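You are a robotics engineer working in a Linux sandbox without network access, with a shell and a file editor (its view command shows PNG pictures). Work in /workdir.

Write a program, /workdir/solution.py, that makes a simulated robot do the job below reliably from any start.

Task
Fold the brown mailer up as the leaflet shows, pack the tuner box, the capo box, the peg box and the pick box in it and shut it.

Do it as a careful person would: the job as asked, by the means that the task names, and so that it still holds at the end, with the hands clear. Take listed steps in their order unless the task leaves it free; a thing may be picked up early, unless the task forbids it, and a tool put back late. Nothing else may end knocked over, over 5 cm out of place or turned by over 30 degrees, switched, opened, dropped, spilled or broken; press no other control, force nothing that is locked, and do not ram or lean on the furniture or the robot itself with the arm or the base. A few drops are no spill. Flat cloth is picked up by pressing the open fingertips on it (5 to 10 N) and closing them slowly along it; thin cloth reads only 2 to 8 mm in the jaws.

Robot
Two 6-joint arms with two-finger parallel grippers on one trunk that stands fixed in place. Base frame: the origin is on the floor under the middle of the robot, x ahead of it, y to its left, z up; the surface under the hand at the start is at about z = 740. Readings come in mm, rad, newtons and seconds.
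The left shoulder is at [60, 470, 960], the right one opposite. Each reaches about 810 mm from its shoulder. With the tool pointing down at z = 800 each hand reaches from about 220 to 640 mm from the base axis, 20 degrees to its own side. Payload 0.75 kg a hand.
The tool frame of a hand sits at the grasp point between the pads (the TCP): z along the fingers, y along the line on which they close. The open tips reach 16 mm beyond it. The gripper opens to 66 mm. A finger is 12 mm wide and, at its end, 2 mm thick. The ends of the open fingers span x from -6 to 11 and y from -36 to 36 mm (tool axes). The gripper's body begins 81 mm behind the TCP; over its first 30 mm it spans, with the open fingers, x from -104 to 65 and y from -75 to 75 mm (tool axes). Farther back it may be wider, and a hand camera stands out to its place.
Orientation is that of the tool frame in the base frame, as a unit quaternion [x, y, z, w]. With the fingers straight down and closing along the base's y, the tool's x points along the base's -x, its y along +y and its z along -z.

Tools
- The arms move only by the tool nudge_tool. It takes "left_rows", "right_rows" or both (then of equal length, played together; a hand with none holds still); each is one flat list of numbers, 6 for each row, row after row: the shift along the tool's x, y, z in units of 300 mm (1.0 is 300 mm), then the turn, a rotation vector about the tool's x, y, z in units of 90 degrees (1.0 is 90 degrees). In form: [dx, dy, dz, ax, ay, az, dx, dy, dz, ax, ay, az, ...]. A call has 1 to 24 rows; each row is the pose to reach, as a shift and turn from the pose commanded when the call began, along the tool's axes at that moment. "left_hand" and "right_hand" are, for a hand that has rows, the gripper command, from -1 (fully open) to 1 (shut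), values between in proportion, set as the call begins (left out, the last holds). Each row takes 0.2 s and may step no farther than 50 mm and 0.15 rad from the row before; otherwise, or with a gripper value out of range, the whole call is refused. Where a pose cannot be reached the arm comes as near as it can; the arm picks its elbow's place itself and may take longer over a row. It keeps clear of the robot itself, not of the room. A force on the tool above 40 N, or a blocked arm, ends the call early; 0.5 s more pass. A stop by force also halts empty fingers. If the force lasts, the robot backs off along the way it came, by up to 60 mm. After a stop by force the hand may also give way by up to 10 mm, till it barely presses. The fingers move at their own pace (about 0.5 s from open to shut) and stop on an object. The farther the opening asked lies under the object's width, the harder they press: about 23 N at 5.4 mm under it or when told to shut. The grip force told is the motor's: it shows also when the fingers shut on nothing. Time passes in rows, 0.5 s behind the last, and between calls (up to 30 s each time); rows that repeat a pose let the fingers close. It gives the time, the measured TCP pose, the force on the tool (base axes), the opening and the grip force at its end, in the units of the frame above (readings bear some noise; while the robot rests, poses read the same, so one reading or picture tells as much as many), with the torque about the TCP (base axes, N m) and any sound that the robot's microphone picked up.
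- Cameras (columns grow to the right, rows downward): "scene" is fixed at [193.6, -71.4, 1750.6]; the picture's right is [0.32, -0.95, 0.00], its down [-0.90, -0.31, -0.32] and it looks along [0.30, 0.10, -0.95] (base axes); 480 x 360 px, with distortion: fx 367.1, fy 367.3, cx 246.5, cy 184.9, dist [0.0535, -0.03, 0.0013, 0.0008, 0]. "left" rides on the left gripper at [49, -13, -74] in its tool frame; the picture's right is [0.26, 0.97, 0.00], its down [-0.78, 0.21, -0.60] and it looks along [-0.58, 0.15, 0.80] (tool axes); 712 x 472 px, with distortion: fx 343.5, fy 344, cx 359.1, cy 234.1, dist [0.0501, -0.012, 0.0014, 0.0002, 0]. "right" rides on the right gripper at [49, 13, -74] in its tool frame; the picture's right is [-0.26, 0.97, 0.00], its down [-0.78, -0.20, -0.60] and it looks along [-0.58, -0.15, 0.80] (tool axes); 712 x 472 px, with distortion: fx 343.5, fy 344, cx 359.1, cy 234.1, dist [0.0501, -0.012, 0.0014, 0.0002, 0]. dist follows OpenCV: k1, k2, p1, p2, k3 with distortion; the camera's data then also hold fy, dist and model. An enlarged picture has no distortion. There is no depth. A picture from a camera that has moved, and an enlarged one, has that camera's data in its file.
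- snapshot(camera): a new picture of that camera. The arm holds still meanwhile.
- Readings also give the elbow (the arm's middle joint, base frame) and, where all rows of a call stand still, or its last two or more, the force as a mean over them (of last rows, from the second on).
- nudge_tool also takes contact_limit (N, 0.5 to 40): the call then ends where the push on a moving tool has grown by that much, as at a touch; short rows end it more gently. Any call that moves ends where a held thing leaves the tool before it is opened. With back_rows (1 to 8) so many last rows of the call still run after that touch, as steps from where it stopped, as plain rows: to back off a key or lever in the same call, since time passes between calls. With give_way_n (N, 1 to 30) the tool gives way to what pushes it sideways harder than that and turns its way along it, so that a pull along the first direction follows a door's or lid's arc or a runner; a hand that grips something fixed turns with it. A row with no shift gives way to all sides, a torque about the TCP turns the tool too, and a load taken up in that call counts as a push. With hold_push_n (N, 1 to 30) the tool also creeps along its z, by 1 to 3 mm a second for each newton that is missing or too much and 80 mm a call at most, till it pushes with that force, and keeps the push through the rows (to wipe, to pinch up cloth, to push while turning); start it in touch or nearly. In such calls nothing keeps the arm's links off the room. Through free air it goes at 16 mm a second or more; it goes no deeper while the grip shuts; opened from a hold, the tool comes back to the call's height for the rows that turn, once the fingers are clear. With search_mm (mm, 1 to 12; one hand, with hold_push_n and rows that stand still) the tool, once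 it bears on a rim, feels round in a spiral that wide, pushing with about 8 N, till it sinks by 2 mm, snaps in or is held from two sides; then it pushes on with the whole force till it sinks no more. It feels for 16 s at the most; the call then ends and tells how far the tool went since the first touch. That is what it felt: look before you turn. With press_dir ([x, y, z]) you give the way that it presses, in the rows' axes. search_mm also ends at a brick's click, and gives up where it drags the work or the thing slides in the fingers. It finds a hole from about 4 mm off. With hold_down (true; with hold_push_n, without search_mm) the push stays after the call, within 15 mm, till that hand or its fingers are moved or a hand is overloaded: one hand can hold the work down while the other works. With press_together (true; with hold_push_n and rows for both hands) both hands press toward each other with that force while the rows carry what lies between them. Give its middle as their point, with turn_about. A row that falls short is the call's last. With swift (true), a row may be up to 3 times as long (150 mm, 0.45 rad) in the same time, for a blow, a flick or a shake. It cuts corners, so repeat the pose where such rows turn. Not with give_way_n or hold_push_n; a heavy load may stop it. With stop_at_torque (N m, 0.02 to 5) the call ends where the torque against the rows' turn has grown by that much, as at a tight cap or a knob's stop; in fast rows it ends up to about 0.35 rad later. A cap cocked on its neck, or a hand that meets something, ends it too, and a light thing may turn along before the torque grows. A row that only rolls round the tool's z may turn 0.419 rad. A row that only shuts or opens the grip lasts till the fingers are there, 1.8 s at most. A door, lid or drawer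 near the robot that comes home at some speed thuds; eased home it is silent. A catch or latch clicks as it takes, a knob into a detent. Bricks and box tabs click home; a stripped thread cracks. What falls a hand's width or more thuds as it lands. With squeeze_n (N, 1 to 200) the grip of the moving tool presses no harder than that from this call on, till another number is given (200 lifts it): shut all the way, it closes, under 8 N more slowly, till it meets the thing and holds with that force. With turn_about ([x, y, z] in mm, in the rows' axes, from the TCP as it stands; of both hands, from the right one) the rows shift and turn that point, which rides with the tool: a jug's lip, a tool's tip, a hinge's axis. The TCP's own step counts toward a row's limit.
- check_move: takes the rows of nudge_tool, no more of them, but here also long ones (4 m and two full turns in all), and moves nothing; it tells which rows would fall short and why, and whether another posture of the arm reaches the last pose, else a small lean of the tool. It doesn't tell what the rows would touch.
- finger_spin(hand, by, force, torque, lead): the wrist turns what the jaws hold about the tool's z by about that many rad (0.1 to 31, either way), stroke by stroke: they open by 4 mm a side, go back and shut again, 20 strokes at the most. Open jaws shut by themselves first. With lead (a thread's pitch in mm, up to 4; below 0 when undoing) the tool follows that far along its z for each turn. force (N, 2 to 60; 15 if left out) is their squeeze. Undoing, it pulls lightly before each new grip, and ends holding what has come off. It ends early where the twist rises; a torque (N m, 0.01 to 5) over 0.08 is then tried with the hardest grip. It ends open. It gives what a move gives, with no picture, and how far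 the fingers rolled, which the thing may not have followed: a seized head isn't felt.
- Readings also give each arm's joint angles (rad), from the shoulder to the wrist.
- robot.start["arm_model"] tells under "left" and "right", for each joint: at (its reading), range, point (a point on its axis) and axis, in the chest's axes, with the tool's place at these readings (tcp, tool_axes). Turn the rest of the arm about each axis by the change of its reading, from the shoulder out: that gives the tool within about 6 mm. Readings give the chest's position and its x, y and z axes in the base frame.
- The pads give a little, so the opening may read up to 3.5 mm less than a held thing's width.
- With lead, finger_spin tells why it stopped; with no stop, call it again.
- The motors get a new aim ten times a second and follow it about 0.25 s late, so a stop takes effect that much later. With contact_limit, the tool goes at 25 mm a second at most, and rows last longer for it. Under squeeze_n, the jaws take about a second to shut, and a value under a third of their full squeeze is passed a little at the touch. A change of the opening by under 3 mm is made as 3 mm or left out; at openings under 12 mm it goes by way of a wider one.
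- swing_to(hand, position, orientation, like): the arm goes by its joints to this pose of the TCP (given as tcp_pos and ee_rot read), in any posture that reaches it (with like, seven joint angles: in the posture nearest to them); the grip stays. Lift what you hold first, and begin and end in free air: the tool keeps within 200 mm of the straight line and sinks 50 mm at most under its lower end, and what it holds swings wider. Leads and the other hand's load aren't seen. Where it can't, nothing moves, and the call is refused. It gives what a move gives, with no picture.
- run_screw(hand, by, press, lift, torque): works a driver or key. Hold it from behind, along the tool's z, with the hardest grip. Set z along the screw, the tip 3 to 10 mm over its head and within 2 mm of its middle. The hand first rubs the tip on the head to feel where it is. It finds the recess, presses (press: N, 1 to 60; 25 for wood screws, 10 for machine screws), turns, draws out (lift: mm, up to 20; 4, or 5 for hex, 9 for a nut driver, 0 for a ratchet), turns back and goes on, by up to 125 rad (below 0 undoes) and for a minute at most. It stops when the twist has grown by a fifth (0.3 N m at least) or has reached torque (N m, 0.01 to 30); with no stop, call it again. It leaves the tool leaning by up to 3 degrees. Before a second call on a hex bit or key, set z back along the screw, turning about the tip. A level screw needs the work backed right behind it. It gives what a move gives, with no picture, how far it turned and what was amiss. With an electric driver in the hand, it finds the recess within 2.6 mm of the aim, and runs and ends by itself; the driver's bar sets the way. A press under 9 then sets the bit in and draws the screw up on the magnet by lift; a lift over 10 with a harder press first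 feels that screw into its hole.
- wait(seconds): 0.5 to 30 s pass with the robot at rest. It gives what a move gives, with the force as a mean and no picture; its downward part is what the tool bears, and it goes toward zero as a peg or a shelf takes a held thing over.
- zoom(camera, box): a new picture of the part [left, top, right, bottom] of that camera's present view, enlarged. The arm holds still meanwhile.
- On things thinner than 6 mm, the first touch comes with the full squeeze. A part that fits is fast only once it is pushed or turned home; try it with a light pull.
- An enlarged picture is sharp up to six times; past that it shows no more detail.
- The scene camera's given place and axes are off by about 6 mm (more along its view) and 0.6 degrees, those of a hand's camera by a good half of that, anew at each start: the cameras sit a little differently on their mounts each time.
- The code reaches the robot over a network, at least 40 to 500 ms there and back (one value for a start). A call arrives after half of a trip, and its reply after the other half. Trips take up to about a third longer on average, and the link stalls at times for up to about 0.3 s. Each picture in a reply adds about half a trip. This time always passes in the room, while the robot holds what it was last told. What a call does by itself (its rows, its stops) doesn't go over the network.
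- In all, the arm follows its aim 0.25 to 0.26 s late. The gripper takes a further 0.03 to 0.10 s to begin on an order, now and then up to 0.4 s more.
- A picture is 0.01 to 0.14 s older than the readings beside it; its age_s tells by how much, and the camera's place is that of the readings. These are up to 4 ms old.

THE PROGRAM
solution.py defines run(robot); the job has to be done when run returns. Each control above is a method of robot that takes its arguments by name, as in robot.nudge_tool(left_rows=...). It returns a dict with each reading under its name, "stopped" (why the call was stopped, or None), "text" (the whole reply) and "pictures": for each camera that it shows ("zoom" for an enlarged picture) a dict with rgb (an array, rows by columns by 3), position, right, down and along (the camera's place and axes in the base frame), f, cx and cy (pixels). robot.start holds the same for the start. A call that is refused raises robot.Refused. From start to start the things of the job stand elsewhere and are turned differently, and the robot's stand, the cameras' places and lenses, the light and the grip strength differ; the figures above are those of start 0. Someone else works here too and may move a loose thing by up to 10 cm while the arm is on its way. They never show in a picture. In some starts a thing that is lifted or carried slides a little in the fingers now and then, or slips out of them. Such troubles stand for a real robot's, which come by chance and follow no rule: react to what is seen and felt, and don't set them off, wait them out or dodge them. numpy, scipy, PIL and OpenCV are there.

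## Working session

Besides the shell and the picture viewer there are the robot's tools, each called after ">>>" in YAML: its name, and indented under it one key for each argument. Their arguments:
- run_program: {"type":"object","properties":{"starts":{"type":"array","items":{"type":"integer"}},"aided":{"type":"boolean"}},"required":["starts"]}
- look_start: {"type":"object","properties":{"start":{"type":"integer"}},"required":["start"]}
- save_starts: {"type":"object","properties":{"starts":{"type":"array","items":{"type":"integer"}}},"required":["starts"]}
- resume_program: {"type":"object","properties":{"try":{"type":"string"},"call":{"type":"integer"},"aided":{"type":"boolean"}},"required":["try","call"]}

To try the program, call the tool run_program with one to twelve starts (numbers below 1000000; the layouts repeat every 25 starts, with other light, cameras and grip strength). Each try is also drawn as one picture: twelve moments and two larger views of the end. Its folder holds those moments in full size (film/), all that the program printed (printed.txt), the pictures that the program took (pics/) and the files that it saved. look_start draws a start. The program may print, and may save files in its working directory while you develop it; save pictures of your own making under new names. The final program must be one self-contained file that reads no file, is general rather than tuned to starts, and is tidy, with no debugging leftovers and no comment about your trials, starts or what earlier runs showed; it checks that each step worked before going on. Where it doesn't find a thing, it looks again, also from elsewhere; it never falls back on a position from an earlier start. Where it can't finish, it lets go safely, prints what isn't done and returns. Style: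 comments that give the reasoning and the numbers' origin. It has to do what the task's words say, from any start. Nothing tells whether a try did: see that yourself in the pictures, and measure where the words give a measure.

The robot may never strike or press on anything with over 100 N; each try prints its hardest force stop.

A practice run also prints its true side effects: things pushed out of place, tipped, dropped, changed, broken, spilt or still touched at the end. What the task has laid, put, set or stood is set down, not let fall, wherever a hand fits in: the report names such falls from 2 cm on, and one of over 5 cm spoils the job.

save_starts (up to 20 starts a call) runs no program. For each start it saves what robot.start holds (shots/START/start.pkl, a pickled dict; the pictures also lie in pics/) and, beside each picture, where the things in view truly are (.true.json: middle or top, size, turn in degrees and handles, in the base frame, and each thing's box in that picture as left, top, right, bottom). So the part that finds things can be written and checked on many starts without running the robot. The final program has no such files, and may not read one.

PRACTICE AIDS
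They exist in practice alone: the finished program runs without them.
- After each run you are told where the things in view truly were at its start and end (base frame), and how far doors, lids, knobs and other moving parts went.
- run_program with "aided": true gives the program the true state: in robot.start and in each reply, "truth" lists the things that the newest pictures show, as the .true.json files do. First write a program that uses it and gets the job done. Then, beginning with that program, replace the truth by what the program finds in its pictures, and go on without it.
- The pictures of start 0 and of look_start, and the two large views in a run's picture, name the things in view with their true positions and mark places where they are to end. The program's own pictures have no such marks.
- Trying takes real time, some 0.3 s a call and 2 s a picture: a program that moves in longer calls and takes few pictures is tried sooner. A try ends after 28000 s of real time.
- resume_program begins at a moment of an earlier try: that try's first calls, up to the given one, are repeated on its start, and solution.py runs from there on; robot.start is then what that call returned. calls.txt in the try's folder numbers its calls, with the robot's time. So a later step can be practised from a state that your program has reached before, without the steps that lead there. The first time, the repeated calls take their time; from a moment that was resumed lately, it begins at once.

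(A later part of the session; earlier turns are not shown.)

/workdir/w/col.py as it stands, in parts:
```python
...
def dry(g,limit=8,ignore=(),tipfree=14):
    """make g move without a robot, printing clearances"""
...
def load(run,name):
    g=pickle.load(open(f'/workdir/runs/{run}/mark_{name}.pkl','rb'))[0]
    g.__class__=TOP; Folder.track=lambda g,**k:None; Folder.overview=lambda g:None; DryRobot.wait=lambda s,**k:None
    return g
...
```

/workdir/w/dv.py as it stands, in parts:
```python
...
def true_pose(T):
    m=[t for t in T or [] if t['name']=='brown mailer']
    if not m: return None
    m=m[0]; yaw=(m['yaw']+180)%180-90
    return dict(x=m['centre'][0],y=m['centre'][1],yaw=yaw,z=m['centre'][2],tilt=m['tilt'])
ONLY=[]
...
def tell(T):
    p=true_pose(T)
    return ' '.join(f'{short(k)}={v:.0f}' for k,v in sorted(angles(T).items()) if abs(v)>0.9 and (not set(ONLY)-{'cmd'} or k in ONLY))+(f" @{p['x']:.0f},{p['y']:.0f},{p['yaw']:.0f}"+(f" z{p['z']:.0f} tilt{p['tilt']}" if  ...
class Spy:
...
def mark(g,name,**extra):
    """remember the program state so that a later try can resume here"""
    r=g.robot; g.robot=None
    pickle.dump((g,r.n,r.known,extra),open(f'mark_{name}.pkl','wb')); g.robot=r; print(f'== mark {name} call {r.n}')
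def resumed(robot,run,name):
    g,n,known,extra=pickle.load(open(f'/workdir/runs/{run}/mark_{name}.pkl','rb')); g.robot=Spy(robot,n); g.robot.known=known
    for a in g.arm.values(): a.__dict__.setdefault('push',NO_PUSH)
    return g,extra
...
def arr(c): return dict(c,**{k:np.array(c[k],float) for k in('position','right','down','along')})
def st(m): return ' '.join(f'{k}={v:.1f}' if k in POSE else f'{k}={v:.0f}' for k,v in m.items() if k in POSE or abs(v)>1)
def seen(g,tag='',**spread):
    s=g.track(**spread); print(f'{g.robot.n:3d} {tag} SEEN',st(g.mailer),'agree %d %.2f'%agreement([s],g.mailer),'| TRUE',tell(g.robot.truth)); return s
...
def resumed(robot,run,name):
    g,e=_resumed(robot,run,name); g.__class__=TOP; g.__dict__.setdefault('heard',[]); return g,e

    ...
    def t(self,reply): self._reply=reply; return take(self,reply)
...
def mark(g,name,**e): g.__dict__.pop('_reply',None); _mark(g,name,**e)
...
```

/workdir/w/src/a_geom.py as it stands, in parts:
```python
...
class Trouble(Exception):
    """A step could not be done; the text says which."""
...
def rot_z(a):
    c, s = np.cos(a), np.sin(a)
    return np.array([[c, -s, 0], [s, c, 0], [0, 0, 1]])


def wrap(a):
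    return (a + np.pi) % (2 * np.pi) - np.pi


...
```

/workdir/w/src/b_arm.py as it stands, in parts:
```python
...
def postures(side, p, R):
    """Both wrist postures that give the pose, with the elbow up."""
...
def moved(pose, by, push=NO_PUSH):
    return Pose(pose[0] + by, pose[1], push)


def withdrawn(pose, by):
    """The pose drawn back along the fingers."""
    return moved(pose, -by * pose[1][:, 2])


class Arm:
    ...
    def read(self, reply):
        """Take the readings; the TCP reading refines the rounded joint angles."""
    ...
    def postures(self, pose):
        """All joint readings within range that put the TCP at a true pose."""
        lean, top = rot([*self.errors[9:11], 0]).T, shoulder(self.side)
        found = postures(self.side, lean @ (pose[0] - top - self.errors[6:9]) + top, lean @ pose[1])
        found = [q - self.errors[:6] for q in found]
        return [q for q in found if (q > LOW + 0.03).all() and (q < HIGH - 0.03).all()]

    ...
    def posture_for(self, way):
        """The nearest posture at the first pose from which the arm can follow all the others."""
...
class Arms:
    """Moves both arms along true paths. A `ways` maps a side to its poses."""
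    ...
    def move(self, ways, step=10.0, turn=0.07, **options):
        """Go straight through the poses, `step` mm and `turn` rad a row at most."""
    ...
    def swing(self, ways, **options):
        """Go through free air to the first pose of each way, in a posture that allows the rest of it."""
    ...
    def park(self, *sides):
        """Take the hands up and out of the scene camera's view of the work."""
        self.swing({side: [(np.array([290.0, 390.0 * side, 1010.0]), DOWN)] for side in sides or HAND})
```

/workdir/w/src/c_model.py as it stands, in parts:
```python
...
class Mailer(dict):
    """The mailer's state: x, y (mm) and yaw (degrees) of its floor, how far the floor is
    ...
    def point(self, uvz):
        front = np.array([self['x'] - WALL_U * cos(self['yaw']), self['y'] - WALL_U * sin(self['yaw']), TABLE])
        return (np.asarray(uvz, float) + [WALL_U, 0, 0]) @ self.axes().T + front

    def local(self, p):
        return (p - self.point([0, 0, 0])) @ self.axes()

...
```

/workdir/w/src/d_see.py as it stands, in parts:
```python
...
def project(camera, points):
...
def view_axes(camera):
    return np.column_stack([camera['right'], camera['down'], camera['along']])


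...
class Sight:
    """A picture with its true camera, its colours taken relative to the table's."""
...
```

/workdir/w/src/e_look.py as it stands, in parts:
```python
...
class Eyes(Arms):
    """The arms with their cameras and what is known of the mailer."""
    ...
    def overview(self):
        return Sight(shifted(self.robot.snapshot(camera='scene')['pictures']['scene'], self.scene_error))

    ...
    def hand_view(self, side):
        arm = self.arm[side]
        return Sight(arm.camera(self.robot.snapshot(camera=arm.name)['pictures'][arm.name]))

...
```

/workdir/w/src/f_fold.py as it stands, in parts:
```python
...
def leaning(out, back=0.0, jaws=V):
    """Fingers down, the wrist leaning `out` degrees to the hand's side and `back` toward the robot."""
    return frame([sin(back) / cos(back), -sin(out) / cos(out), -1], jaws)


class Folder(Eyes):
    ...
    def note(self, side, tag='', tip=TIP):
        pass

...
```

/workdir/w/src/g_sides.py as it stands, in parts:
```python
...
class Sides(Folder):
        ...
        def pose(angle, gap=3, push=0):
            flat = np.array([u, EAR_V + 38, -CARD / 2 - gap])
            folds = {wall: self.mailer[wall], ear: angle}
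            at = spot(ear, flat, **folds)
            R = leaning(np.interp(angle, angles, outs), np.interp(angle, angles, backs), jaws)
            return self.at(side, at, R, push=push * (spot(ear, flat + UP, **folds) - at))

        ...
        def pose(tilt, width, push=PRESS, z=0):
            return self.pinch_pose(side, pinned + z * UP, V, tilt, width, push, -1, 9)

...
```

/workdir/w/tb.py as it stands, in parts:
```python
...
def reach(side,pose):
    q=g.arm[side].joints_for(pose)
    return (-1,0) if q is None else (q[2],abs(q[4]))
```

View /workdir/w/a.png

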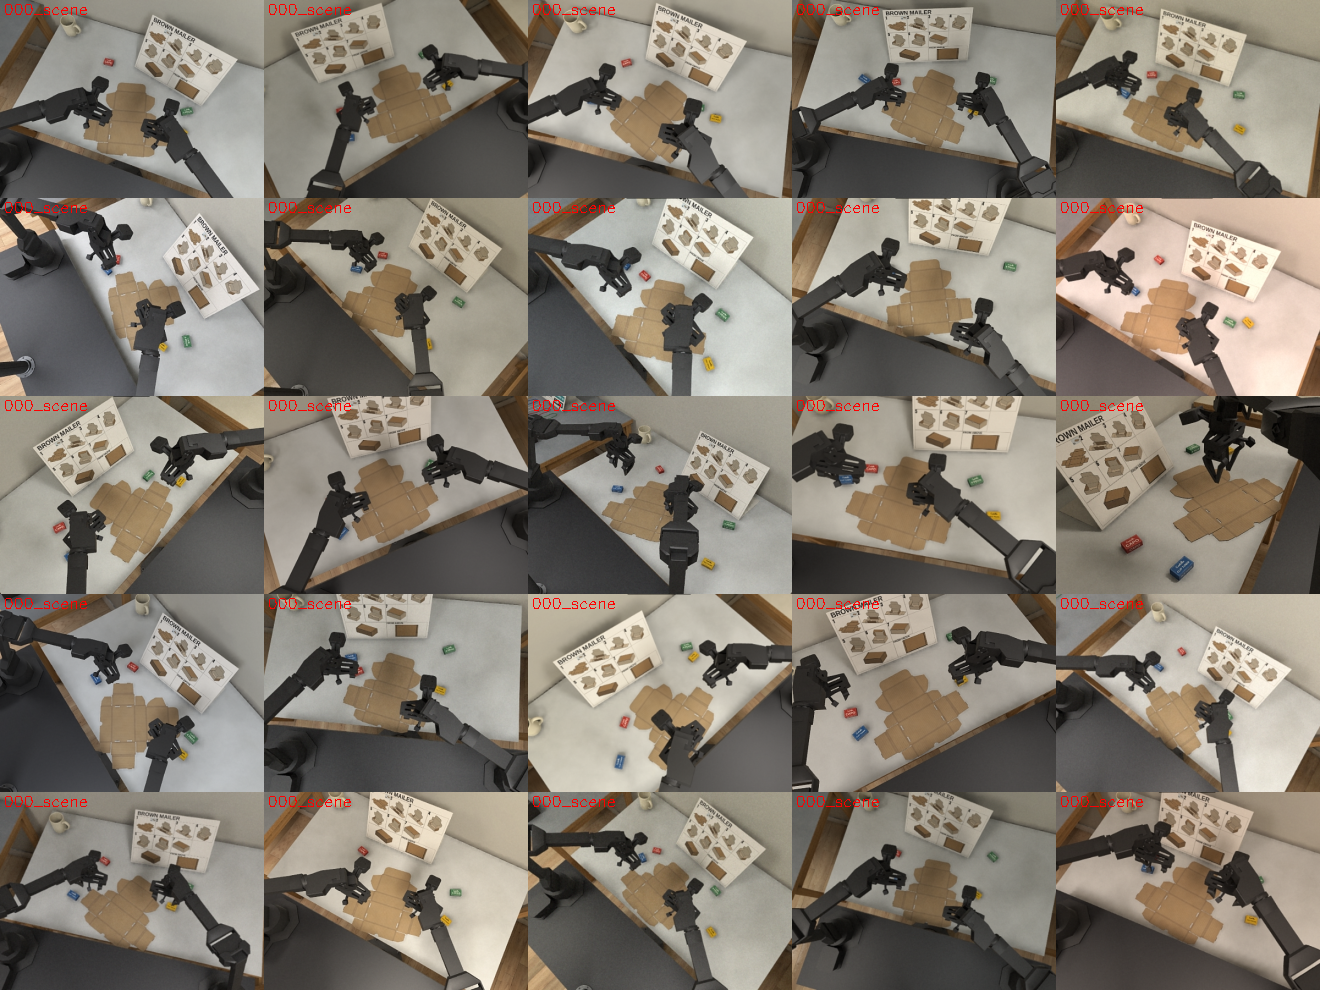

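```bash
cd /workdir/w
cat > src/h_boxes.py <<'E'
from g_sides import *
# --------------------------------------------------------------------------
# The four boxes. Each has its size and a colour of its own: a direction
# (degrees) in the plane of log(red / green) and log(green / blue), how far
# that may stray, and the least distance from grey. The mailer's brown lies
# at 50 to 68 degrees.
# --------------------------------------------------------------------------
BOXES = {'tuner box': ((34, 58, 20), -138, 22, 0.3), 'pick box': ((34, 52, 18), 83, 11, 0.6),
         'peg box': ((34, 58, 20), 146, 22, 0.22), 'capo box': ((34, 52, 18), 7, 16, 0.4)}
FAN = np.array([[cos(a), sin(a)] for a in range(0, 360, 15)])
CUBE = np.array([[u, v, z] for u in (-0.5, 0.5) for v in (-0.5, 0.5) for z in (-0.5, 0.5)])


class Box(namedtuple('Box', 'middle yaw size')):
    """A box at rest; its longer level edge runs along its own v."""

    def axes(self):
        return rot_z(np.radians(self.yaw))

    def corners(self):
        return self.middle + (CUBE * self.size) @ self.axes().T


def find_box(sight, name, floor=TABLE):
    """Fit a box's outline to the patch of its colour. Returns None if no patch fits."""
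    (short, long, thin), hue, stray, least = BOXES[name]
    camera = sight.camera
    a, b = np.moveaxis(-np.diff(np.log(sight.colour + 0.025), axis=2), 2, 0)
    mask = (np.abs(wrap(np.arctan2(b, a) - np.radians(hue))) < np.radians(stray)) & (np.hypot(a, b) > least)
    mask = cv2.medianBlur((mask & (sight.colour.max(2) > 0.15)).astype(np.uint8), 3)
    # The print cuts the patch into pieces; join them.
    _, labels, stats, _ = cv2.connectedComponentsWithStats(cv2.dilate(mask, np.ones((7, 7), np.uint8)))
    best, found = np.inf, None
    for label in 1 + np.argsort(-stats[1:, cv2.CC_STAT_AREA])[:3]:
        pixels = np.argwhere((labels == label) & (mask > 0))[:, ::-1]
        extent = (pixels @ FAN.T).max(0) + 0.3
        ray = view_axes(camera) @ [*(pixels.mean(0) - [camera['cx'], camera['cy']]), camera['f']]
        mm = (floor + thin / 2 - camera['position'][2]) / ray[2]            # the size of a pixel there
        guess = camera['position'] + mm * ray
        if mm < 0 or len(pixels) * mm ** 2 < 300 or not (150 < guess[0] < 850 and abs(guess[1]) < 600):
            continue
        for size, doubt in (((short, long, thin), 1), ((thin, long, short), 1.6), ((thin, short, long), 1.6)):
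            def box(x):
                return Box(np.array([x[0], x[1], floor + size[2] / 2]), x[2], np.array(size, float))

            def misses(x):
                return mm * ((project(camera, box(x).corners()) @ FAN.T).max(0) + x[3] - extent)

            start = min(([*guess[:2], yaw, 0] for yaw in range(-90, 90, 15)), key=lambda x: np.abs(misses(x)).sum())
            fit = least_squares(misses, start, loss='soft_l1', bounds=([-np.inf] * 3 + [-1.5], [np.inf] * 3 + [1.5]))
            miss = np.abs(fit.fun).mean() * doubt / (1.2 + 0.3 * mm)
            if miss < min(best, 1):
                best, found = miss, box(fit.x)
    find_box.miss = best
    return found
E
cat > t2.py <<'E'
from dv import *
import json
bad=0
for s in range(25):
    S=pickle.load(open(f'/workdir/shots/{s}/start.pkl','rb')); out=[]
    for cam in ('scene','left','right'):
        T={t['name']:t for t in json.load(open(f'/workdir/shots/{s}/pics/000_{cam}.true.json'))['things']}
        sight=Sight(arr(S['pictures'][cam]))
        for n in BOXES:
            b=find_box(sight,n); t=T.get(n)
            if b is None:
                if t and t.get('box'): out.append(f'{cam[0]}:{n[:3]} none')
            elif not t: out.append(f'{cam[0]}:{n[:3]} EXTRA {np.round(b.middle)}')
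            else: out.append(f"{cam[0]}:{n[:3]} d{np.linalg.norm(b.middle-t['centre']):.0f} a{(b.yaw+90-t['yaw']+90)%180-90:.0f} m{find_box.miss:.1f}"+(' SIDE' if b.size[2]>21 else ''))
    print(s,'|'.join(out))
E
time python t2.py
```

```text
0 s:pic none|s:peg d6 a-3 m0.3|s:cap d3 a2 m0.5|l:tun none|l:pic none|l:cap d51 a1 m0.3|r:pic d12 a-0 m0.5|r:peg d13 a1 m0.3
1 s:tun none|s:pic d12 a-3 m0.9|s:peg none|s:cap none|l:tun d11 a2 m0.9|l:cap d5 a2 m0.5|r:pic d6 a-1 m0.6|r:peg d5 a1 m0.4
2 s:tun none|s:pic d9 a0 m0.5|s:peg none|s:cap d7 a3 m0.6|l:tun d27 a4 m0.9|l:cap d19 a8 m0.2|r:pic d11 a3 m0.6|r:peg d16 a3 m0.4
3 s:tun d16 a2 m1.0|s:pic none|s:peg none|s:cap none|l:tun none|l:cap d5 a3 m0.6|r:pic d41 a4 m0.5|r:peg d52 a6 m0.3|r:cap none
4 s:tun none|s:pic d23 a3 m0.9|s:peg d25 a2 m0.5|s:cap d25 a0 m0.5|l:tun d12 a3 m0.3|l:cap d24 a3 m0.3|r:peg d16 a3 m0.2
5 s:tun none|s:pic none|s:peg d4 a-1 m0.5|s:cap d26 a-13 m0.9 SIDE|l:tun d14 a2 m0.4|l:cap d17 a2 m0.3|r:pic d36 a5 m0.2|r:peg d49 a8 m0.3
6 s:tun d3 a3 m0.8|s:pic d13 a6 m0.9 SIDE|s:peg d3 a-0 m0.5|s:cap d2 a3 m0.5|l:tun d10 a1 m0.8|l:cap d17 a3 m0.3|r:pic d29 a3 m0.6|r:peg d50 a4 m0.3
7 s:tun none|s:pic d12 a-1 m0.6|s:peg d11 a-0 m0.5|s:cap d13 a2 m0.4|l:tun none|l:cap d22 a2 m0.4|r:pic none|r:peg d20 a-1 m0.6
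8 s:peg d9 a-5 m0.7|l:tun d20 a-1 m0.3|l:cap d25 a-3 m0.3|r:pic d13 a-4 m0.4|r:peg d41 a-4 m0.4
9 s:tun none|s:pic d11 a-1 m0.7|s:peg d11 a-4 m0.8|s:cap d13 a1 m0.4|l:tun d31 a3 m0.4|l:cap d39 a-1 m0.3|r:pic none|r:peg none
10 s:tun none|s:pic d6 a-3 m0.5|s:peg d5 a-1 m0.4|s:cap d4 a-0 m0.4|l:tun none|l:cap d22 a3 m0.8|r:pic d28 a-3 m0.5|r:peg d21 a-5 m0.5
11 s:tun none|s:peg none|l:tun d6 a1 m0.1|l:cap d3 a1 m0.3|r:pic d4 a2 m0.6|r:peg d4 a-1 m0.4
12 s:tun d7 a0 m0.5|s:pic d1 a-5 m0.7|s:peg d2 a3 m0.5|s:cap d6 a3 m0.4|l:tun d21 a-3 m0.8|l:cap d29 a-1 m0.2|r:pic d12 a-0 m0.3|r:peg d13 a2 m0.2
13 s:tun none|s:pic none|s:peg d14 a-1 m0.4|s:cap d14 a-0 m0.5|l:tun none|l:cap d18 a1 m0.6|r:pic none|r:peg none
14 s:tun d7 a1 m0.4|s:pic none|s:peg d21 a-1 m0.3|s:cap d9 a3 m0.4|l:tun d23 a2 m0.7|l:cap d26 a3 m0.5|r:pic none|r:peg d28 a0 m0.3
15 s:tun none|s:pic none|s:peg d7 a-2 m0.5|s:cap d4 a-2 m0.4|l:tun d8 a1 m0.7|l:cap d9 a1 m0.7|r:pic d13 a2 m0.7|r:peg d11 a3 m0.4
16 s:tun none|s:pic d12 a-1 m0.6|s:peg d10 a-7 m0.5|s:cap none|l:tun d1 a0 m0.7|l:cap d1 a-0 m0.3|r:pic d15 a4 m0.3|r:peg d25 a2 m0.3|r:cap none
17 s:tun d12 a2 m0.8|s:pic d18 a-2 m0.4|s:peg d19 a-2 m0.6|s:cap d15 a-1 m0.5|l:peg none|l:cap d43 a-2 m0.3|r:pic d21 a7 m0.2|r:peg d28 a6 m0.4
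18 s:tun d9 a-1 m0.6|s:pic none|s:peg none|s:cap d7 a-2 m0.5|l:cap d12 a0 m0.4|r:pic d10 a2 m0.8|r:peg d15 a4 m0.7
19 s:tun d3 a2 m0.7|s:pic none|s:peg none|s:cap d4 a3 m0.4|l:tun none|l:cap d31 a4 m0.9|r:pic d26 a-1 m0.4|r:peg d27 a0 m0.2|r:cap none
20 s:tun d11 a4 m0.5|s:pic d5 a9 m0.8|s:peg none|s:cap d10 a1 m0.7|l:tun d30 a0 m0.7|l:cap d32 a1 m0.3|r:pic d28 a5 m0.5|r:peg d47 a5 m0.3
21 s:pic d9 a0 m0.5|s:peg d11 a-0 m0.4|s:cap d16 a2 m0.3|l:tun none|l:cap d26 a0 m0.9|r:pic d2 a0 m0.8|r:peg d7 a1 m0.6
22 s:tun d8 a1 m0.7|s:pic d4 a1 m0.6|s:peg d5 a-0 m0.4|s:cap d7 a0 m0.6|l:tun d3 a5 m0.5|l:cap d11 a5 m0.3|r:pic none|r:peg none
23 s:pic none|s:peg d7 a-2 m0.5|s:cap none|l:tun d33 a-4 m0.8|l:cap d44 a-6 m0.2|r:tun none|r:pic d12 a-2 m0.4|r:peg d23 a-5 m0.7
24 s:tun none|s:pic d7 a2 m0.5|s:peg none|l:tun d14 a-1 m0.7|l:cap d19 a1 m0.5|r:pic d22 a0 m0.3|r:peg d36 a1 m0.3
real	0m13.751s
user	0m13.069s
sys	0m0.748s
```

```bash
cd /workdir/w; python - <<'E'
s=open('src/h_boxes.py').read()
s=s.replace('''def find_box(sight, name, floor=TABLE):
    """Fit a box's outline to the patch of its colour. Returns None if no patch fits."""''','''def find_box(sight, name, floor=TABLE, tolerance=0.8):
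    """Fit a box's outline to the patch of its colour. Returns None if no patch fits.

    A tolerance of 3 also accepts a box that is half hidden, and only places it roughly."""''')
s=s.replace("best, found = np.inf, None","best, found = tolerance, None").replace("if miss < min(best, 1):","if miss < best:")
s+='''

def holding(box, R, up=0, push=NO_PUSH):
    """The fingertips 10 mm below the top of a box, or `up` higher; R is given in the box's axes."""
    axes = box.axes() @ R
    return Pose(box.middle + (box.size[2] / 2 - 10 + up) * UP - axes @ TIP, axes, push)


# Corners of the open hand in the tool's axes: fingers, cross bar, and the two cameras.
HAND_POINTS = np.array([(x, y * s, z) for s in (1, -1) for xs, y, z in (
    ((-4, 9), 36, 16), ((-13, 18), 48, -12), ((-22, 27), 61, -39), ((-24, 24), 77, -76),
    ((66,), 29, -66), ((-104,), 24, -95), ((-104,), 24, -150)) for x in xs], float)
DECK_X, DECK_Z = 175.0, 833.0          # the edge of the robot's own deck


class Packer(Sides):

    def is_clear(self, pose):
        """Does the open hand keep off the robot's deck and the erected mailer?"""
        points = pose.p + HAND_POINTS @ pose.R.T
        u, v, z = self.mailer.local(points).T
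        mailer = (np.abs(u) < 62) & (np.abs(v) < 100) & (z < 66) | (np.abs(u - 60) < 14) & (np.abs(v) < 135) & (z < 220)
        return not ((points[:, 0] < DECK_X + 15) & (points[:, 2] < DECK_Z + 15) | mailer & (self.mailer['back'] > 45)).any()

    def search_box(self, name):
        """Roughly where a box is: by the scene camera, else by the hands' cameras from several places."""
        box = find_box(self.overview(), name, tolerance=3)
        for place in (None, (230, 300, 1030), (420, 260, 1030), (300, 60, 1040), (260, 520, 1030)):
            for side in HAND:
                if box is None and place:
                    self.swing({side: [(np.array(place) * [1.0, side, 1], DOWN)]})
                    box = find_box(self.hand_view(side), name, tolerance=3) or find_box(self.overview(), name, tolerance=3)
                    self.park(side)
                elif box is None:
                    box = find_box(self.hand_view(side), name, tolerance=3)
        if box is None:
            raise Trouble('the %s was not found' % name)
        return box

    def choose_grip(self, side, box, grips, route):
        """The first of the grips (turn of the box's axes, tool axes in them) with which the arm can do the whole route."""
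        for turn, R in grips:
            turned = box._replace(yaw=box.yaw + turn)
            way = [withdrawn(holding(turned, R), 80), holding(turned, R), *route(turned, R)]
            try:
                self.arm[side].posture_for(way)
            except Trouble:
                continue
            if self.is_clear(way[1]) and self.arm[side].postures(way[1])[0][2] > 0.45:
                return turned, R, way
        return None

    def take_box(self, side, name, box, grips, route):
        """Look at the box from close by, then grip it. Returns the poses of its route, or None if that failed."""
        for _ in range(4):
            choice = self.choose_grip(side, box, grips, route)
            if choice is None:
                return None
            turned, R, way = choice
            self.swing({side: way}, jaws={side: OPEN})
            box = find_box(self.hand_view(side), name, tolerance=3)
            if box is None:
                return None
            yaw = turned.yaw + (box.yaw - turned.yaw + 90) % 180 - 90
            self.note(side, 'sees %s %s %.0f miss %.2f' % (name, box.middle, box.yaw, find_box.miss))
            if np.linalg.norm(box.middle - turned.middle) < 12 and abs(yaw - turned.yaw) < 12 and find_box.miss < 0.8:
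                break
        else:
            return None
        box, across = box._replace(yaw=yaw), box.size @ np.abs(R[:, 1])
        self.move({side: [withdrawn(holding(box, R), 30), holding(box, R)]}, step=12)
        self.note(side, 'down')
        if self.arm[side].pose()[0][2] < holding(box, R).p[2] + 5:      # no fingertip has landed on it
            self.grip({side: SHUT}, squeeze_n=200)
            self.note(side, 'gripped')
            if abs(self.arm[side].width + 1.5 - across) < 4:
                return route(box, R)
        self.let_go(side, OPEN)
        return None

    def let_go(self, side, width):
        self.grip({side: width})
        now = self.arm[side].aim()
        self.move({side: [moved(now, 0), withdrawn(now, 80)]}, step=16)

    def carry_box(self, side, route):
        """Take the gripped box along its route and set it down. Returns whether it stayed in the fingers."""
        width = self.arm[side].width
        for part, step in ((route[:-2], 22), (route[-2:], 10)):
            self.move({side: part}, step=step, turn=0.11)
            self.note(side, 'carried')
            if self.arm[side].width < width - 6:
                self.let_go(side, OPEN)
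                return False
        self.let_go(side, min(width + (5 if width > 45 else 12), OPEN))
        return True

    def set_aside(self, name, box, others):
        """Move a box to its side of the table, out of the panels' way and within easy reach."""
        side = LEFT if box.middle[1] > 0 else RIGHT
        spots = [np.array([x, y * side, box.middle[2]]) for y in (410, 490) for x in (370, 460, 550)]
        spot = next(p for p in spots if all(np.linalg.norm(p - other.middle) > 78 for other in others))

        def route(start, R):
            end = start._replace(middle=spot, yaw=180 * np.round(start.yaw / 180))
            return [holding(start, R, 30), holding(end, R, 30), holding(end, R, 8), holding(end, R, 0, -1.5 * UP)]

        grips = [(turn, rot_z(np.radians(way)) @ leaning(0, back, jaws))
                 for back in (0, 18, 30, 37, 42) for way in (90, 0) for jaws in (V, -V) for turn in (0, 180)]
        way = self.take_box(side, name, box, grips, route)
        done = way is not None and self.carry_box(side, way)
        self.park(side)
        return box._replace(middle=spot, yaw=0) if done else None

    def put_in(self, side, name, box, u, v):
        """Set a box down in the mailer, its long edges along v. The hand leans back from the standing lid."""
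        R = leaning(0, np.interp(u, (-17, 25), (12, 30)), -V)

        def route(start, R):
            end = start._replace(middle=self.mailer.point([u, v, CARD + start.size[2] / 2]), yaw=self.mailer['yaw'])
            beside = end._replace(middle=self.mailer.point([-25, 140 * side, CARD + start.size[2] / 2]))
            return [holding(start, R, 80), holding(beside, R, 76), withdrawn(holding(end, R, 0), 0)._replace(p=holding(end, R, 76).p - self.mailer.axes() @ U * (u + 17) / 3),
                    holding(end, R, 25), holding(end, R, 0, -1.5 * UP)]

        way = self.take_box(side, name, box, [(0, R), (180, R)], route)
        if way is None or not self.carry_box(side, way):
            return None
        return find_box(self.hand_view(side), name, TABLE + CARD, tolerance=3)

    def push_box(self, side, box, goal):
        """Push a packed box toward the hand's own side with the shut fingertips."""
        u, v, _ = self.mailer.local(box.middle) * [1, side, 1]
        R, behind = leaning(0, np.interp(u, (-17, 25), (12, 30)), -V), box.size[1] / 2 + 7
        start = self.at(side, (u, v - behind - 8, 13), R)
        self.move({side: [withdrawn(start, 40), start]}, step=14, jaws={side: SHUT})
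        self.move({side: [self.at(side, (u, goal - behind, 13), R, push=0.3 * V)]}, step=6)
        self.note(side, 'pushed')
        end = self.at(side, (u, goal - behind - 5, 13), R)
        self.move({side: [end, withdrawn(end, 80)]}, step=16, jaws={side: OPEN})

    def leave(self, side):
        """From over the mailer, out past the front of the standing lid."""
        now = self.arm[side].aim()
        self.move({side: [(self.mailer.point([-35, 150 * side, 125]), now.R)]}, step=25)
        self.park(side)
'''
open('src/h_boxes.py','w').write(s)
E
cat > t1.py <<'E'
from col import *
import h_boxes
g=dry(load('057_start12','sides'),ignore=('floor',),tipfree=12,limit=14); g.heard=[]
print(st(g.mailer))
g.mailer.update(back=88,front=88,outerL=90,topL=83,innerL=97,outerR=90,topR=83,innerR=97)
B={'tuner box':Box(np.array([370,410,750.]),0,np.array([34,58,20.])),'pick box':Box(np.array([460,-410,749.]),0,np.array([34,52,18.])),
   'peg box':Box(np.array([370,-410,750.]),0,np.array([34,58,20.])),'capo box':Box(np.array([550,410,749.]),0,np.array([34,52,18.]))}
def fb(s,name,floor=TABLE,tolerance=0): return B[name] if floor==TABLE else B[name]._replace(middle=g.mailer.point([U_,V_,13]))
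fb.miss=0; h_boxes.find_box=fb; Eyes.hand_view=lambda g,s:None
grip=Arms.grip
def gg(self,jaws,**o):
    grip(self,jaws,**o)
    for s,w in jaws.items():
        if w==0: self.arm[s].width=W_
Arms.grip=gg
for name,side,U_,V_,first in (('tuner box',1,25,17,1),('pick box',-1,25,-24,0),('peg box',-1,-17,-17,1),('capo box',1,-17,24,0)):
    W_=B[name].size[1]-1.5; print(name)
    b=g.put_in(side,name,B[name],U_,V_)
    if first: g.push_box(side,b,41)
    g.leave(side)
E
python t1.py
```

```text
x=361.8 y=22.9 yaw=3.3 front=86 back=86 frontearL=89 backearL=89 frontearR=89 backearR=89 outerL=90 topL=90 innerL=90 outerR=90 topR=90 innerR=90
tuner box
take_box:117 n=31   q4=0.14 
take_box:128 n=8  JUMP0.26 q4=0.14 
gg:12 n=3    
carry_box:147 n=22  JUMP0.65 q4=0.11 
carry_box:147 n=9 Lf-/innerL:8@8 Lf-/topL:8@8 Lf-/frontearL:11@8 Lcam/lid:13@8 Lbar/innerL:13@8 Lbar/topL:13@8   
gg:12 n=3 Lf-/topL:5@0 Lf-/innerL:5@0 Lf-/frontearL:9@0 Lf-/outerL:11@0 Lcam/lid:13@0 Lbar/innerL:13@0   
let_go:141 n=6 Lf-/topL:5@0 Lf-/innerL:5@0 Lf-/frontearL:9@0 Lf-/outerL:11@0 Lcam/lid:13@0 Lbar/innerL:13@0   
push_box:192 n=8 Lcam/lid:13@7 Lbar/innerR:13@7 Lbar/topR:13@7   
push_box:193 n=6 Lcam/lid:13@2 Lbar/innerL:13@5 Lbar/innerR:13@5 Lbar/topR:13@5 Lbar/topL:13@5   
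push_box:196 n=6 Lcam/lid:13@0 Lbar/innerL:13@0 Lbar/topL:13@0 Lbar/innerR:13@0 Lbar/topR:13@0   
leave:201 n=7    
leave:202 n=29    
pick box
take_box:117 n=30   q4=0.14 
take_box:128 n=8 Rf+/table:14@7 Rf-/table:14@7  q4=0.11 
gg:12 n=3 Rf+/table:14@0 Rf-/table:14@0  q4=0.15 
carry_box:147 n=25  JUMP0.64 q4=0.11 
carry_box:147 n=9 Rf+/topR:4@8 Rf+/innerR:4@8 Rf+/frontearR:7@8 Rf+/outerR:10@8 Rbar/innerR:12@8 Rbar/topR:12@8   
gg:12 n=3 Rf+/topR:1@0 Rf+/innerR:1@0 Rf+/frontearR:5@0 Rf+/outerR:7@0 Rbar/innerR:12@0 Rbar/topR:12@0   
let_go:141 n=6 Rf+/topR:1@0 Rf+/innerR:1@0 Rf+/frontearR:5@0 Rf+/outerR:7@0 Rbar/innerR:12@0 Rbar/topR:12@0   
leave:201 n=6    
leave:202 n=30    
peg box
take_box:117 n=29    
take_box:128 n=8   q4=0.25 
gg:12 n=3   q4=0.25 
carry_box:147 n=24    
carry_box:147 n=9 Rf-/front:4@8 Rf+/front:4@8 Rf+/topR:12@8 Rf+/innerR:12@8   
gg:12 n=3 Rf-/front:4@0 Rf+/front:4@0 Rf+/topR:9@0 Rf+/innerR:9@0 Rf+/frontearR:13@0   
let_go:141 n=7 Rf+/front:4@0 Rf-/front:4@0 Rf+/topR:9@0 Rf+/innerR:9@0 Rf+/frontearR:13@0   
push_box:192 n=8 Rf+/front:4@7 Rf-/front:4@7   
push_box:193 n=6 Rf-/front:4@0 Rf+/front:4@0   
push_box:196 n=7 Rf+/front:4@0 Rf-/front:4@0   
leave:201 n=7    
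leave:202 n=30    
capo box
take_box:117 n=12    
take_box:128 n=8    
gg:12 n=3    
carry_box:147 n=39 Lf+/wingL:11@24   
carry_box:147 n=9 Lf-/front:3@8 Lf+/front:3@8 Lf-/topL:8@8 Lf-/innerL:8@8 Lf-/frontearL:12@8   
gg:12 n=3 Lf-/front:3@0 Lf+/front:3@0 Lf-/topL:5@0 Lf-/innerL:5@0 Lf-/frontearL:9@0 Lf-/outerL:11@0   
let_go:141 n=7 Lf-/front:3@0 Lf+/front:3@0 Lf-/topL:5@0 Lf-/innerL:5@0 Lf-/frontearL:9@0 Lf-/outerL:11@0   
leave:201 n=6    
leave:202 n=29    
```

```bash
cd /workdir/w; python - <<'E'
s=open('src/h_boxes.py').read()
i=s.index("    def set_aside(self")
s=s[:i]+'''    def set_aside(self, name, box):
        """Move a box to its side of the table, out of the panels' way and within easy reach."""
        side = LEFT if box.middle[1] > 0 else RIGHT
        spots = [np.array([x, y * side, box.middle[2]]) for y in (405, 490) for x in (400, 500)]
        spot = next(p for p in spots if all(np.linalg.norm(p - b.middle) > 78 for n, b in self.boxes.items() if n != name))

        def route(start, R):
            end = start._replace(middle=spot, yaw=180 * np.round(start.yaw / 180))
            return [holding(start, R, 30), holding(end, R, 30), holding(end, R, 8), holding(end, R, 0, -1.5 * UP)]

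        # Across the box is the safer grip; leaning back adds reach.
        grips = [(turn, rot_z(np.radians(way)) @ leaning(0, back, jaws))
                 for back in (0, 18, 30, 37, 42) for way in (90, 0) for jaws in (V, -V) for turn in (0, 180)]
        way = self.take_box(side, name, box, grips, route)
        done = way is not None and self.carry_box(side, way)
        self.park(side)
        if done:
            self.boxes[name] = box._replace(middle=spot, yaw=0)
        return done

    def clear_table(self):
        """The panels and the hands that fold them need the table up to 345 mm each side."""
        self.boxes = {name: self.search_box(name) for name in BOXES}
        for name in sorted(BOXES, key=lambda n: self.boxes[n].middle[0]):
            for attempt in range(5):
                if attempt:
                    self.boxes[name] = self.search_box(name)
                x, y, _ = self.boxes[name].middle
                if abs(y) > 345 and x < 540 or self.set_aside(name, self.boxes[name]):
                    break
            else:
                raise Trouble('the %s could not be moved out of the way' % name)

    def put_in(self, side, name, box, u, v):
        """Set a box down in the mailer, its long edges along v. Returns whether that worked."""
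        R = packing_axes(u)
        # Only if a box has slipped and fallen into this place does the next one go on top of it.
        under = [self.mailer.local(self.boxes[n].corners()) for n in self.packed]
        floor = max([CARD] + [c[:, 2].max() for c in under if (c[:, :2].min(0) < [u + 15, v + 26]).all() and (c[:, :2].max(0) > [u - 15, v - 26]).all()])

        def route(start, R):
            def over(u, v, z, push=NO_PUSH):
                middle = self.mailer.point([u, v, z + start.size[2] / 2])
                return holding(start._replace(middle=middle, yaw=self.mailer['yaw']), R, 0, push)

            return [holding(start, R, 78), over(-30, 150 * side, 78), over(u - 5, v, 75), over(u, v, floor + 25), over(u, v, floor, -1.5 * UP)]

        way = self.take_box(side, name, box, [(0, R), (180, R)], route)
        if way is None or not self.carry_box(side, way):
            return False
        told = box._replace(middle=self.mailer.point([u, v, floor + box.size[2] / 2]), yaw=self.mailer['yaw'])
        self.boxes[name] = find_box(self.hand_view(side), name, TABLE + floor) or told
        self.note(side, 'put %s at %s miss %.2f' % (name, self.mailer.local(self.boxes[name].middle), find_box.miss))
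        return True

    def push_box(self, side, name, goal):
        """Push a packed box along v with the shut fingertips, which fit in closer to a wall than open ones."""
        box = self.boxes[name]
        u, v, z = self.mailer.local(box.middle)
        R, way = packing_axes(u), np.sign(goal - v)

        def behind(v, gap, push=0):
            return self.at(side, (u, side * (v - way * (box.size[1] / 2 + 6.5 + gap)), z + 1), R, push=push * side * way * V)

        self.move({side: [withdrawn(behind(v, 8), 40), behind(v, 8)]}, step=14, jaws={side: SHUT})
        self.move({side: [behind(goal, 0, 0.3)]}, step=6)
        self.note(side, 'pushed')
        self.move({side: [behind(goal, 6), withdrawn(behind(goal, 6), 85)]}, step=16)
        self.boxes[name] = box._replace(middle=self.mailer.point([u, goal, z]))

    def leave(self, side):
        """Park a hand; from over the mailer it first goes out past the front of the standing lid."""
        p, R, _ = self.arm[side].aim()
        if np.abs(self.mailer.local(p)[:2]).max() < 150:
            self.move({side: [(self.mailer.point([-35, 150 * side, 125]), R)]}, step=25)
        self.park(side)

    def is_inside(self, box):
        return (np.abs(self.mailer.local(box.middle)[:2]) < [WALL_U - 8, OUTER_V - 15]).all()

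    def pack(self):
        """Two rows of two. Open fingers only fit near the middle, so a row's first box is then pushed outward."""
        for u, v, goal in ((26, 17, 41), (26, -22, None), (-15, -17, -41), (-15, 22, None)):
            name = max((n for n in BOXES if n not in self.packed), key=lambda n: (self.boxes[n].middle[1] * v > 0, self.boxes[n].middle[0]))
            for attempt in range(6):
                box = self.boxes[name] = self.search_box(name) if attempt else self.boxes[name]
                if self.is_inside(box):
                    break
                side = LEFT if box.middle[1] > 0 else RIGHT
                if attempt in (2, 4) or box.middle[0] > 600:
                    self.set_aside(name, box)
                    continue
                done = self.put_in(side, name, box, u, v)
                if done and goal:
                    self.push_box(side, name, goal)
                self.leave(side)
                if done:
                    break
            else:
                raise Trouble('the %s could not be packed' % name)
            self.packed.append(name)
'''
s=s.replace('''# Corners of the open hand''','''def packing_axes(u):
    """The farther back a place in the mailer lies, the more the hand has to lean away from the standing lid."""
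    return leaning(0, np.interp(u, (-15, 26), (7, 29)), -V)


# Corners of the open hand''')
s=s.replace('''class Packer(Sides):
''','''class Packer(Sides):

    def __init__(self, robot):
        super().__init__(robot)
        self.boxes, self.packed = {}, []
''')
open('src/h_boxes.py','w').write(s)
E
cat >> dv.py <<'E'
def boxes(g):
    g.overview(); p=true_pose(g.robot.truth); m=Mailer(p) if p else g.mailer
    print('   boxes',' | '.join(f"{t['name'][:3]} {np.array(t['centre'])} uvz{m.local(np.array(t['centre']))} yaw{(t['yaw']+180)%180-90:.0f} tilt{t['tilt']}" for t in g.robot.truth or [] if t['name'].endswith(' box')),tell(g.robot.truth))
E
cat > ../solution.py <<'E'
import sys
sys.path.insert(0,'/workdir/w')
from col import *
def run(robot):
    g,_=resumed(robot,'057_start12','sides'); g.boxes={}; g.packed=[]
    ONLY[:]='back lid'.split()
    g.mailer.update(back=88,front=88,outerL=90,topL=83,innerL=97,outerR=90,topR=83,innerR=97)
    boxes(g); g.clear_table(); boxes(g); print(g.boxes); mark(g,'cleared')
    g.pack(); boxes(g); seen(g); mark(g,'packed')
E
```

```text
(no output)
```

>>> resume_program:
  try: "057_start12"
  call: 302
  aided: true

```text
start 12: the program crashed; ended at 1094 s after 89 calls; force stops 0; side effects: none; picture: runs/058_start12/film.png
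truly, at the start (base frame, mm): brown mailer middle [364.0, 46.0, 741.0], turned -64.0 degrees; tuner box middle [396.0, 298.0, 750.0], turned -52.0 degrees; brown mailer inside top [368.0, 48.0, 743.0], turned -64.0 degrees; capo box middle [679.0, 251.0, 749.0], turned -105.0 degrees; peg box middle [641.0, -289.0, 750.0], turned -62.0 degrees; pick box middle [402.0, -353.0, 749.0], turned -76.0 degrees; brown mailer right front ear middle [339.0, -92.0, 741.0], turned to -0.0 degrees (shut 90.0, open 0.0); brown mailer right inner wall middle [444.0, -120.0, 741.0], turned to 0.0 degrees (shut 90.0, open 0.0); brown mailer right wall top middle [431.0, -92.0, 741.0], turned to 0.0 degrees (shut 90.0, open 0.0); brown mailer right outer wall middle [417.0, -64.0, 741.0], turned to -0.0 degrees (shut 90.0, open 0.0); brown mailer right back ear middle [488.0, -21.0, 741.0], turned to 0.0 degrees (shut 90.0, open 0.0); brown mailer left outer wall middle [311.0, 156.0, 741.0], turned to -0.0 degrees (shut 90.0, open 0.0); brown mailer left wall top middle [297.0, 185.0, 741.0], turned to 0.0 degrees (shut 90.0, open 0.0); brown mailer front wall middle [289.0, 10.0, 741.0], turned to 0.0 degrees (shut 90.0, open 0.0); brown mailer left back ear middle [389.0, 185.0, 741.0], turned to 0.0 degrees (shut 90.0, open 0.0); brown mailer left front ear middle [240.0, 114.0, 741.0], turned to -0.0 degrees (shut 90.0, open 0.0)
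truly, at the end (base frame, mm): brown mailer middle [365.0, 19.0, 741.0], turned -87.0 degrees; tuner box middle [406.0, 400.0, 750.0], turned -90.0 degrees; brown mailer inside top [369.0, 19.0, 743.0], turned -87.0 degrees; capo box middle [396.0, 62.0, 752.0], turned -97.0 degrees; peg box middle [392.0, -5.0, 753.0], turned -88.0 degrees; pick box middle [402.0, -353.0, 749.0], turned -76.0 degrees; brown mailer right lid wing middle [427.0, -81.0, 853.0], turned to -0.9 degrees (shut 90.0, open 0.0); brown mailer right wall top middle [369.0, -71.0, 799.0], turned to 82.6 degrees (shut 90.0, open 0.0); brown mailer right outer wall middle [370.0, -75.0, 770.0], turned to 89.5 degrees (shut 90.0, open 0.0); brown mailer right front ear middle [338.0, -73.0, 769.0], turned to 89.5 degrees (shut 90.0, open 0.0); brown mailer right back ear middle [401.0, -70.0, 769.0], turned to 89.5 degrees (shut 90.0, open 0.0); brown mailer right inner wall middle [369.0, -68.0, 771.0], turned to 96.7 degrees (shut 90.0, open 0.0); brown mailer left lid wing middle [416.0, 124.0, 853.0], turned to 1.1 degrees (shut 90.0, open 0.0); brown mailer left wall top middle [360.0, 109.0, 799.0], turned to 82.1 degrees (shut 90.0, open 0.0); brown mailer left outer wall middle [360.0, 112.0, 770.0], turned to 89.5 degrees (shut 90.0, open 0.0); brown mailer left inner wall middle [361.0, 105.0, 771.0], turned to 97.1 degrees (shut 90.0, open 0.0)
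truly, parts that move: brown mailer right front ear turns from 90 (shut) to 0 (open) degrees: -0 at the start, -0 to 95.8 on the way, 89.5 at the end; brown mailer right inner wall turns from 90 (shut) to 0 (open) degrees: 0 at the start, 0 to 109.2 on the way, 96.7 at the end; brown mailer right wall top turns from 90 (shut) to 0 (open) degrees: 0 at the start, -0.9 to 98.2 on the way, 82.6 at the end; brown mailer right outer wall turns from 90 (shut) to 0 (open) degrees: -0 at the start, -0.1 to 90.5 on the way, 89.5 at the end; brown mailer right back ear turns from 90 (shut) to 0 (open) degrees: 0 at the start, 0 to 90.9 on the way, 89.5 at the end; brown mailer left outer wall turns from 90 (shut) to 0 (open) degrees: -0 at the start, -0 to 89.6 on the way, 89.5 at the end; brown mailer left wall top turns from 90 (shut) to 0 (open) degrees: 0 at the start, 0 to 82.1 on the way, 82.1 at the end; brown mailer front wall turns from 90 (shut) to 0 (open) degrees: 0 at the start, 0 to 89.3 on the way, 89.3 at the end
8] F [ 1.  1. -0.] w 65.9 sq 0.1  @365,18,3
366 down r tip [ 112.  -435.9    9.4] lag [-0.1  0.8  0.6] F [ 1.  0. -0.] w 65.9 sq 0.0  @365,18,3
367 gripped r tip [ 112.7 -435.4    9.7] lag [-0.8  0.3  0.3] F [2. 1. 0.] w 57.3 sq 20.8  @365,18,3
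369 carried r tip [ 22.  -23.1  88.1] lag [-1.   1.1 -3.1] F [-4. -8. -0.] w 57.3 sq 21.3 back=89 @365,18,3
370 carried r tip [ 26.  -24.4  11.3] lag [0.  2.4 1.7] F [-2. -4.  1.] w 57.3 sq 21.0 back=89 @365,19,3
373 put peg box at [ 25.  -24.4  13. ] miss 0.64 r tip [-13.6 -21.3  79.5] lag [ 0.8 -0.7  3.5] F [ 1.  4. -2.] w 62.2 sq 0.0 back=89 @365,19,3
379 sees pick box [ 402.6 -347.6  749. ] 14 miss 0.96 r tip [   9.9 -371.3   87.1] lag [0.  0.4 0.3] F [ 2.  1. -0.] w 65.9 sq 0.1  @365,19,3
381 sees pick box [ 402.7 -347.6  749. ] 14 miss 1.07 r tip [  11.2 -375.1   87.2] lag [-1.1  1.1  0.2] F [ 1.  0. -1.] w 65.9 sq 0.0  @365,19,3
383 sees pick box [ 403.  -347.5  749. ] 14 miss 1.06 r tip [  11.5 -375.5   87. ] lag [-1.2  1.4  0.4] F [ 1.  1. -0.] w 65.9 sq 0.0  @365,19,3
385 sees pick box [ 402.7 -347.6  749. ] 15 miss 1.13 r tip [  10.7 -374.1   86.8] lag [-0.1  0.1  0.6] F [ 4.  1. -1.] w 65.9 sq 0.0  @365,19,3
391 sees pick box [ 403.1 -347.6  749. ] 15 miss 0.61 r tip [   2.3 -372.9  102.7] lag [0.5 0.3 0.7] F [ 4.  2. -3.] w 65.9 sq 0.1  @365,19,3
Traceback (most recent call last):
  File "solution.py", line 9, in run
    g.pack(); boxes(g); seen(g); mark(g,'packed')
    ~~~~~~^^
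  File "/workdir/w/src/h_boxes.py", line 256, in pack
    done = self.put_in(side, name, box, u, v)
  File "/workdir/w/src/h_boxes.py", line 211, in put_in
    way = self.take_box(side, name, box, [(0, R), (180, R)], route)
  File "/workdir/w/src/h_boxes.py", line 137, in take_box
    self.move({side: [withdrawn(holding(box, R), 30), holding(box, R)]}, step=12)
    ~~~~~~~~~^^^^^^^^^^^^^^^^^^^^^^^^^^^^^^^^^^^^^^^^^^^^^^^^^^^^^^^^^^^^^^^^^^^^
  File "/workdir/w/src/b_arm.py", line 269, in move
    path.append((self.arm[side].follow(path[-1][0], pose), pose.push))
                 ~~~~~~~~~~~~~~~~~~~~~^^^^^^^^^^^^^^^^^^^
  File "/workdir/w/src/b_arm.py", line 160, in follow
    raise Trouble('the %s hand cannot reach %s' % (self.name, np.round(pose[0])))
a_geom.Trouble: the right hand cannot reach [ 395. -350.  793.]
```

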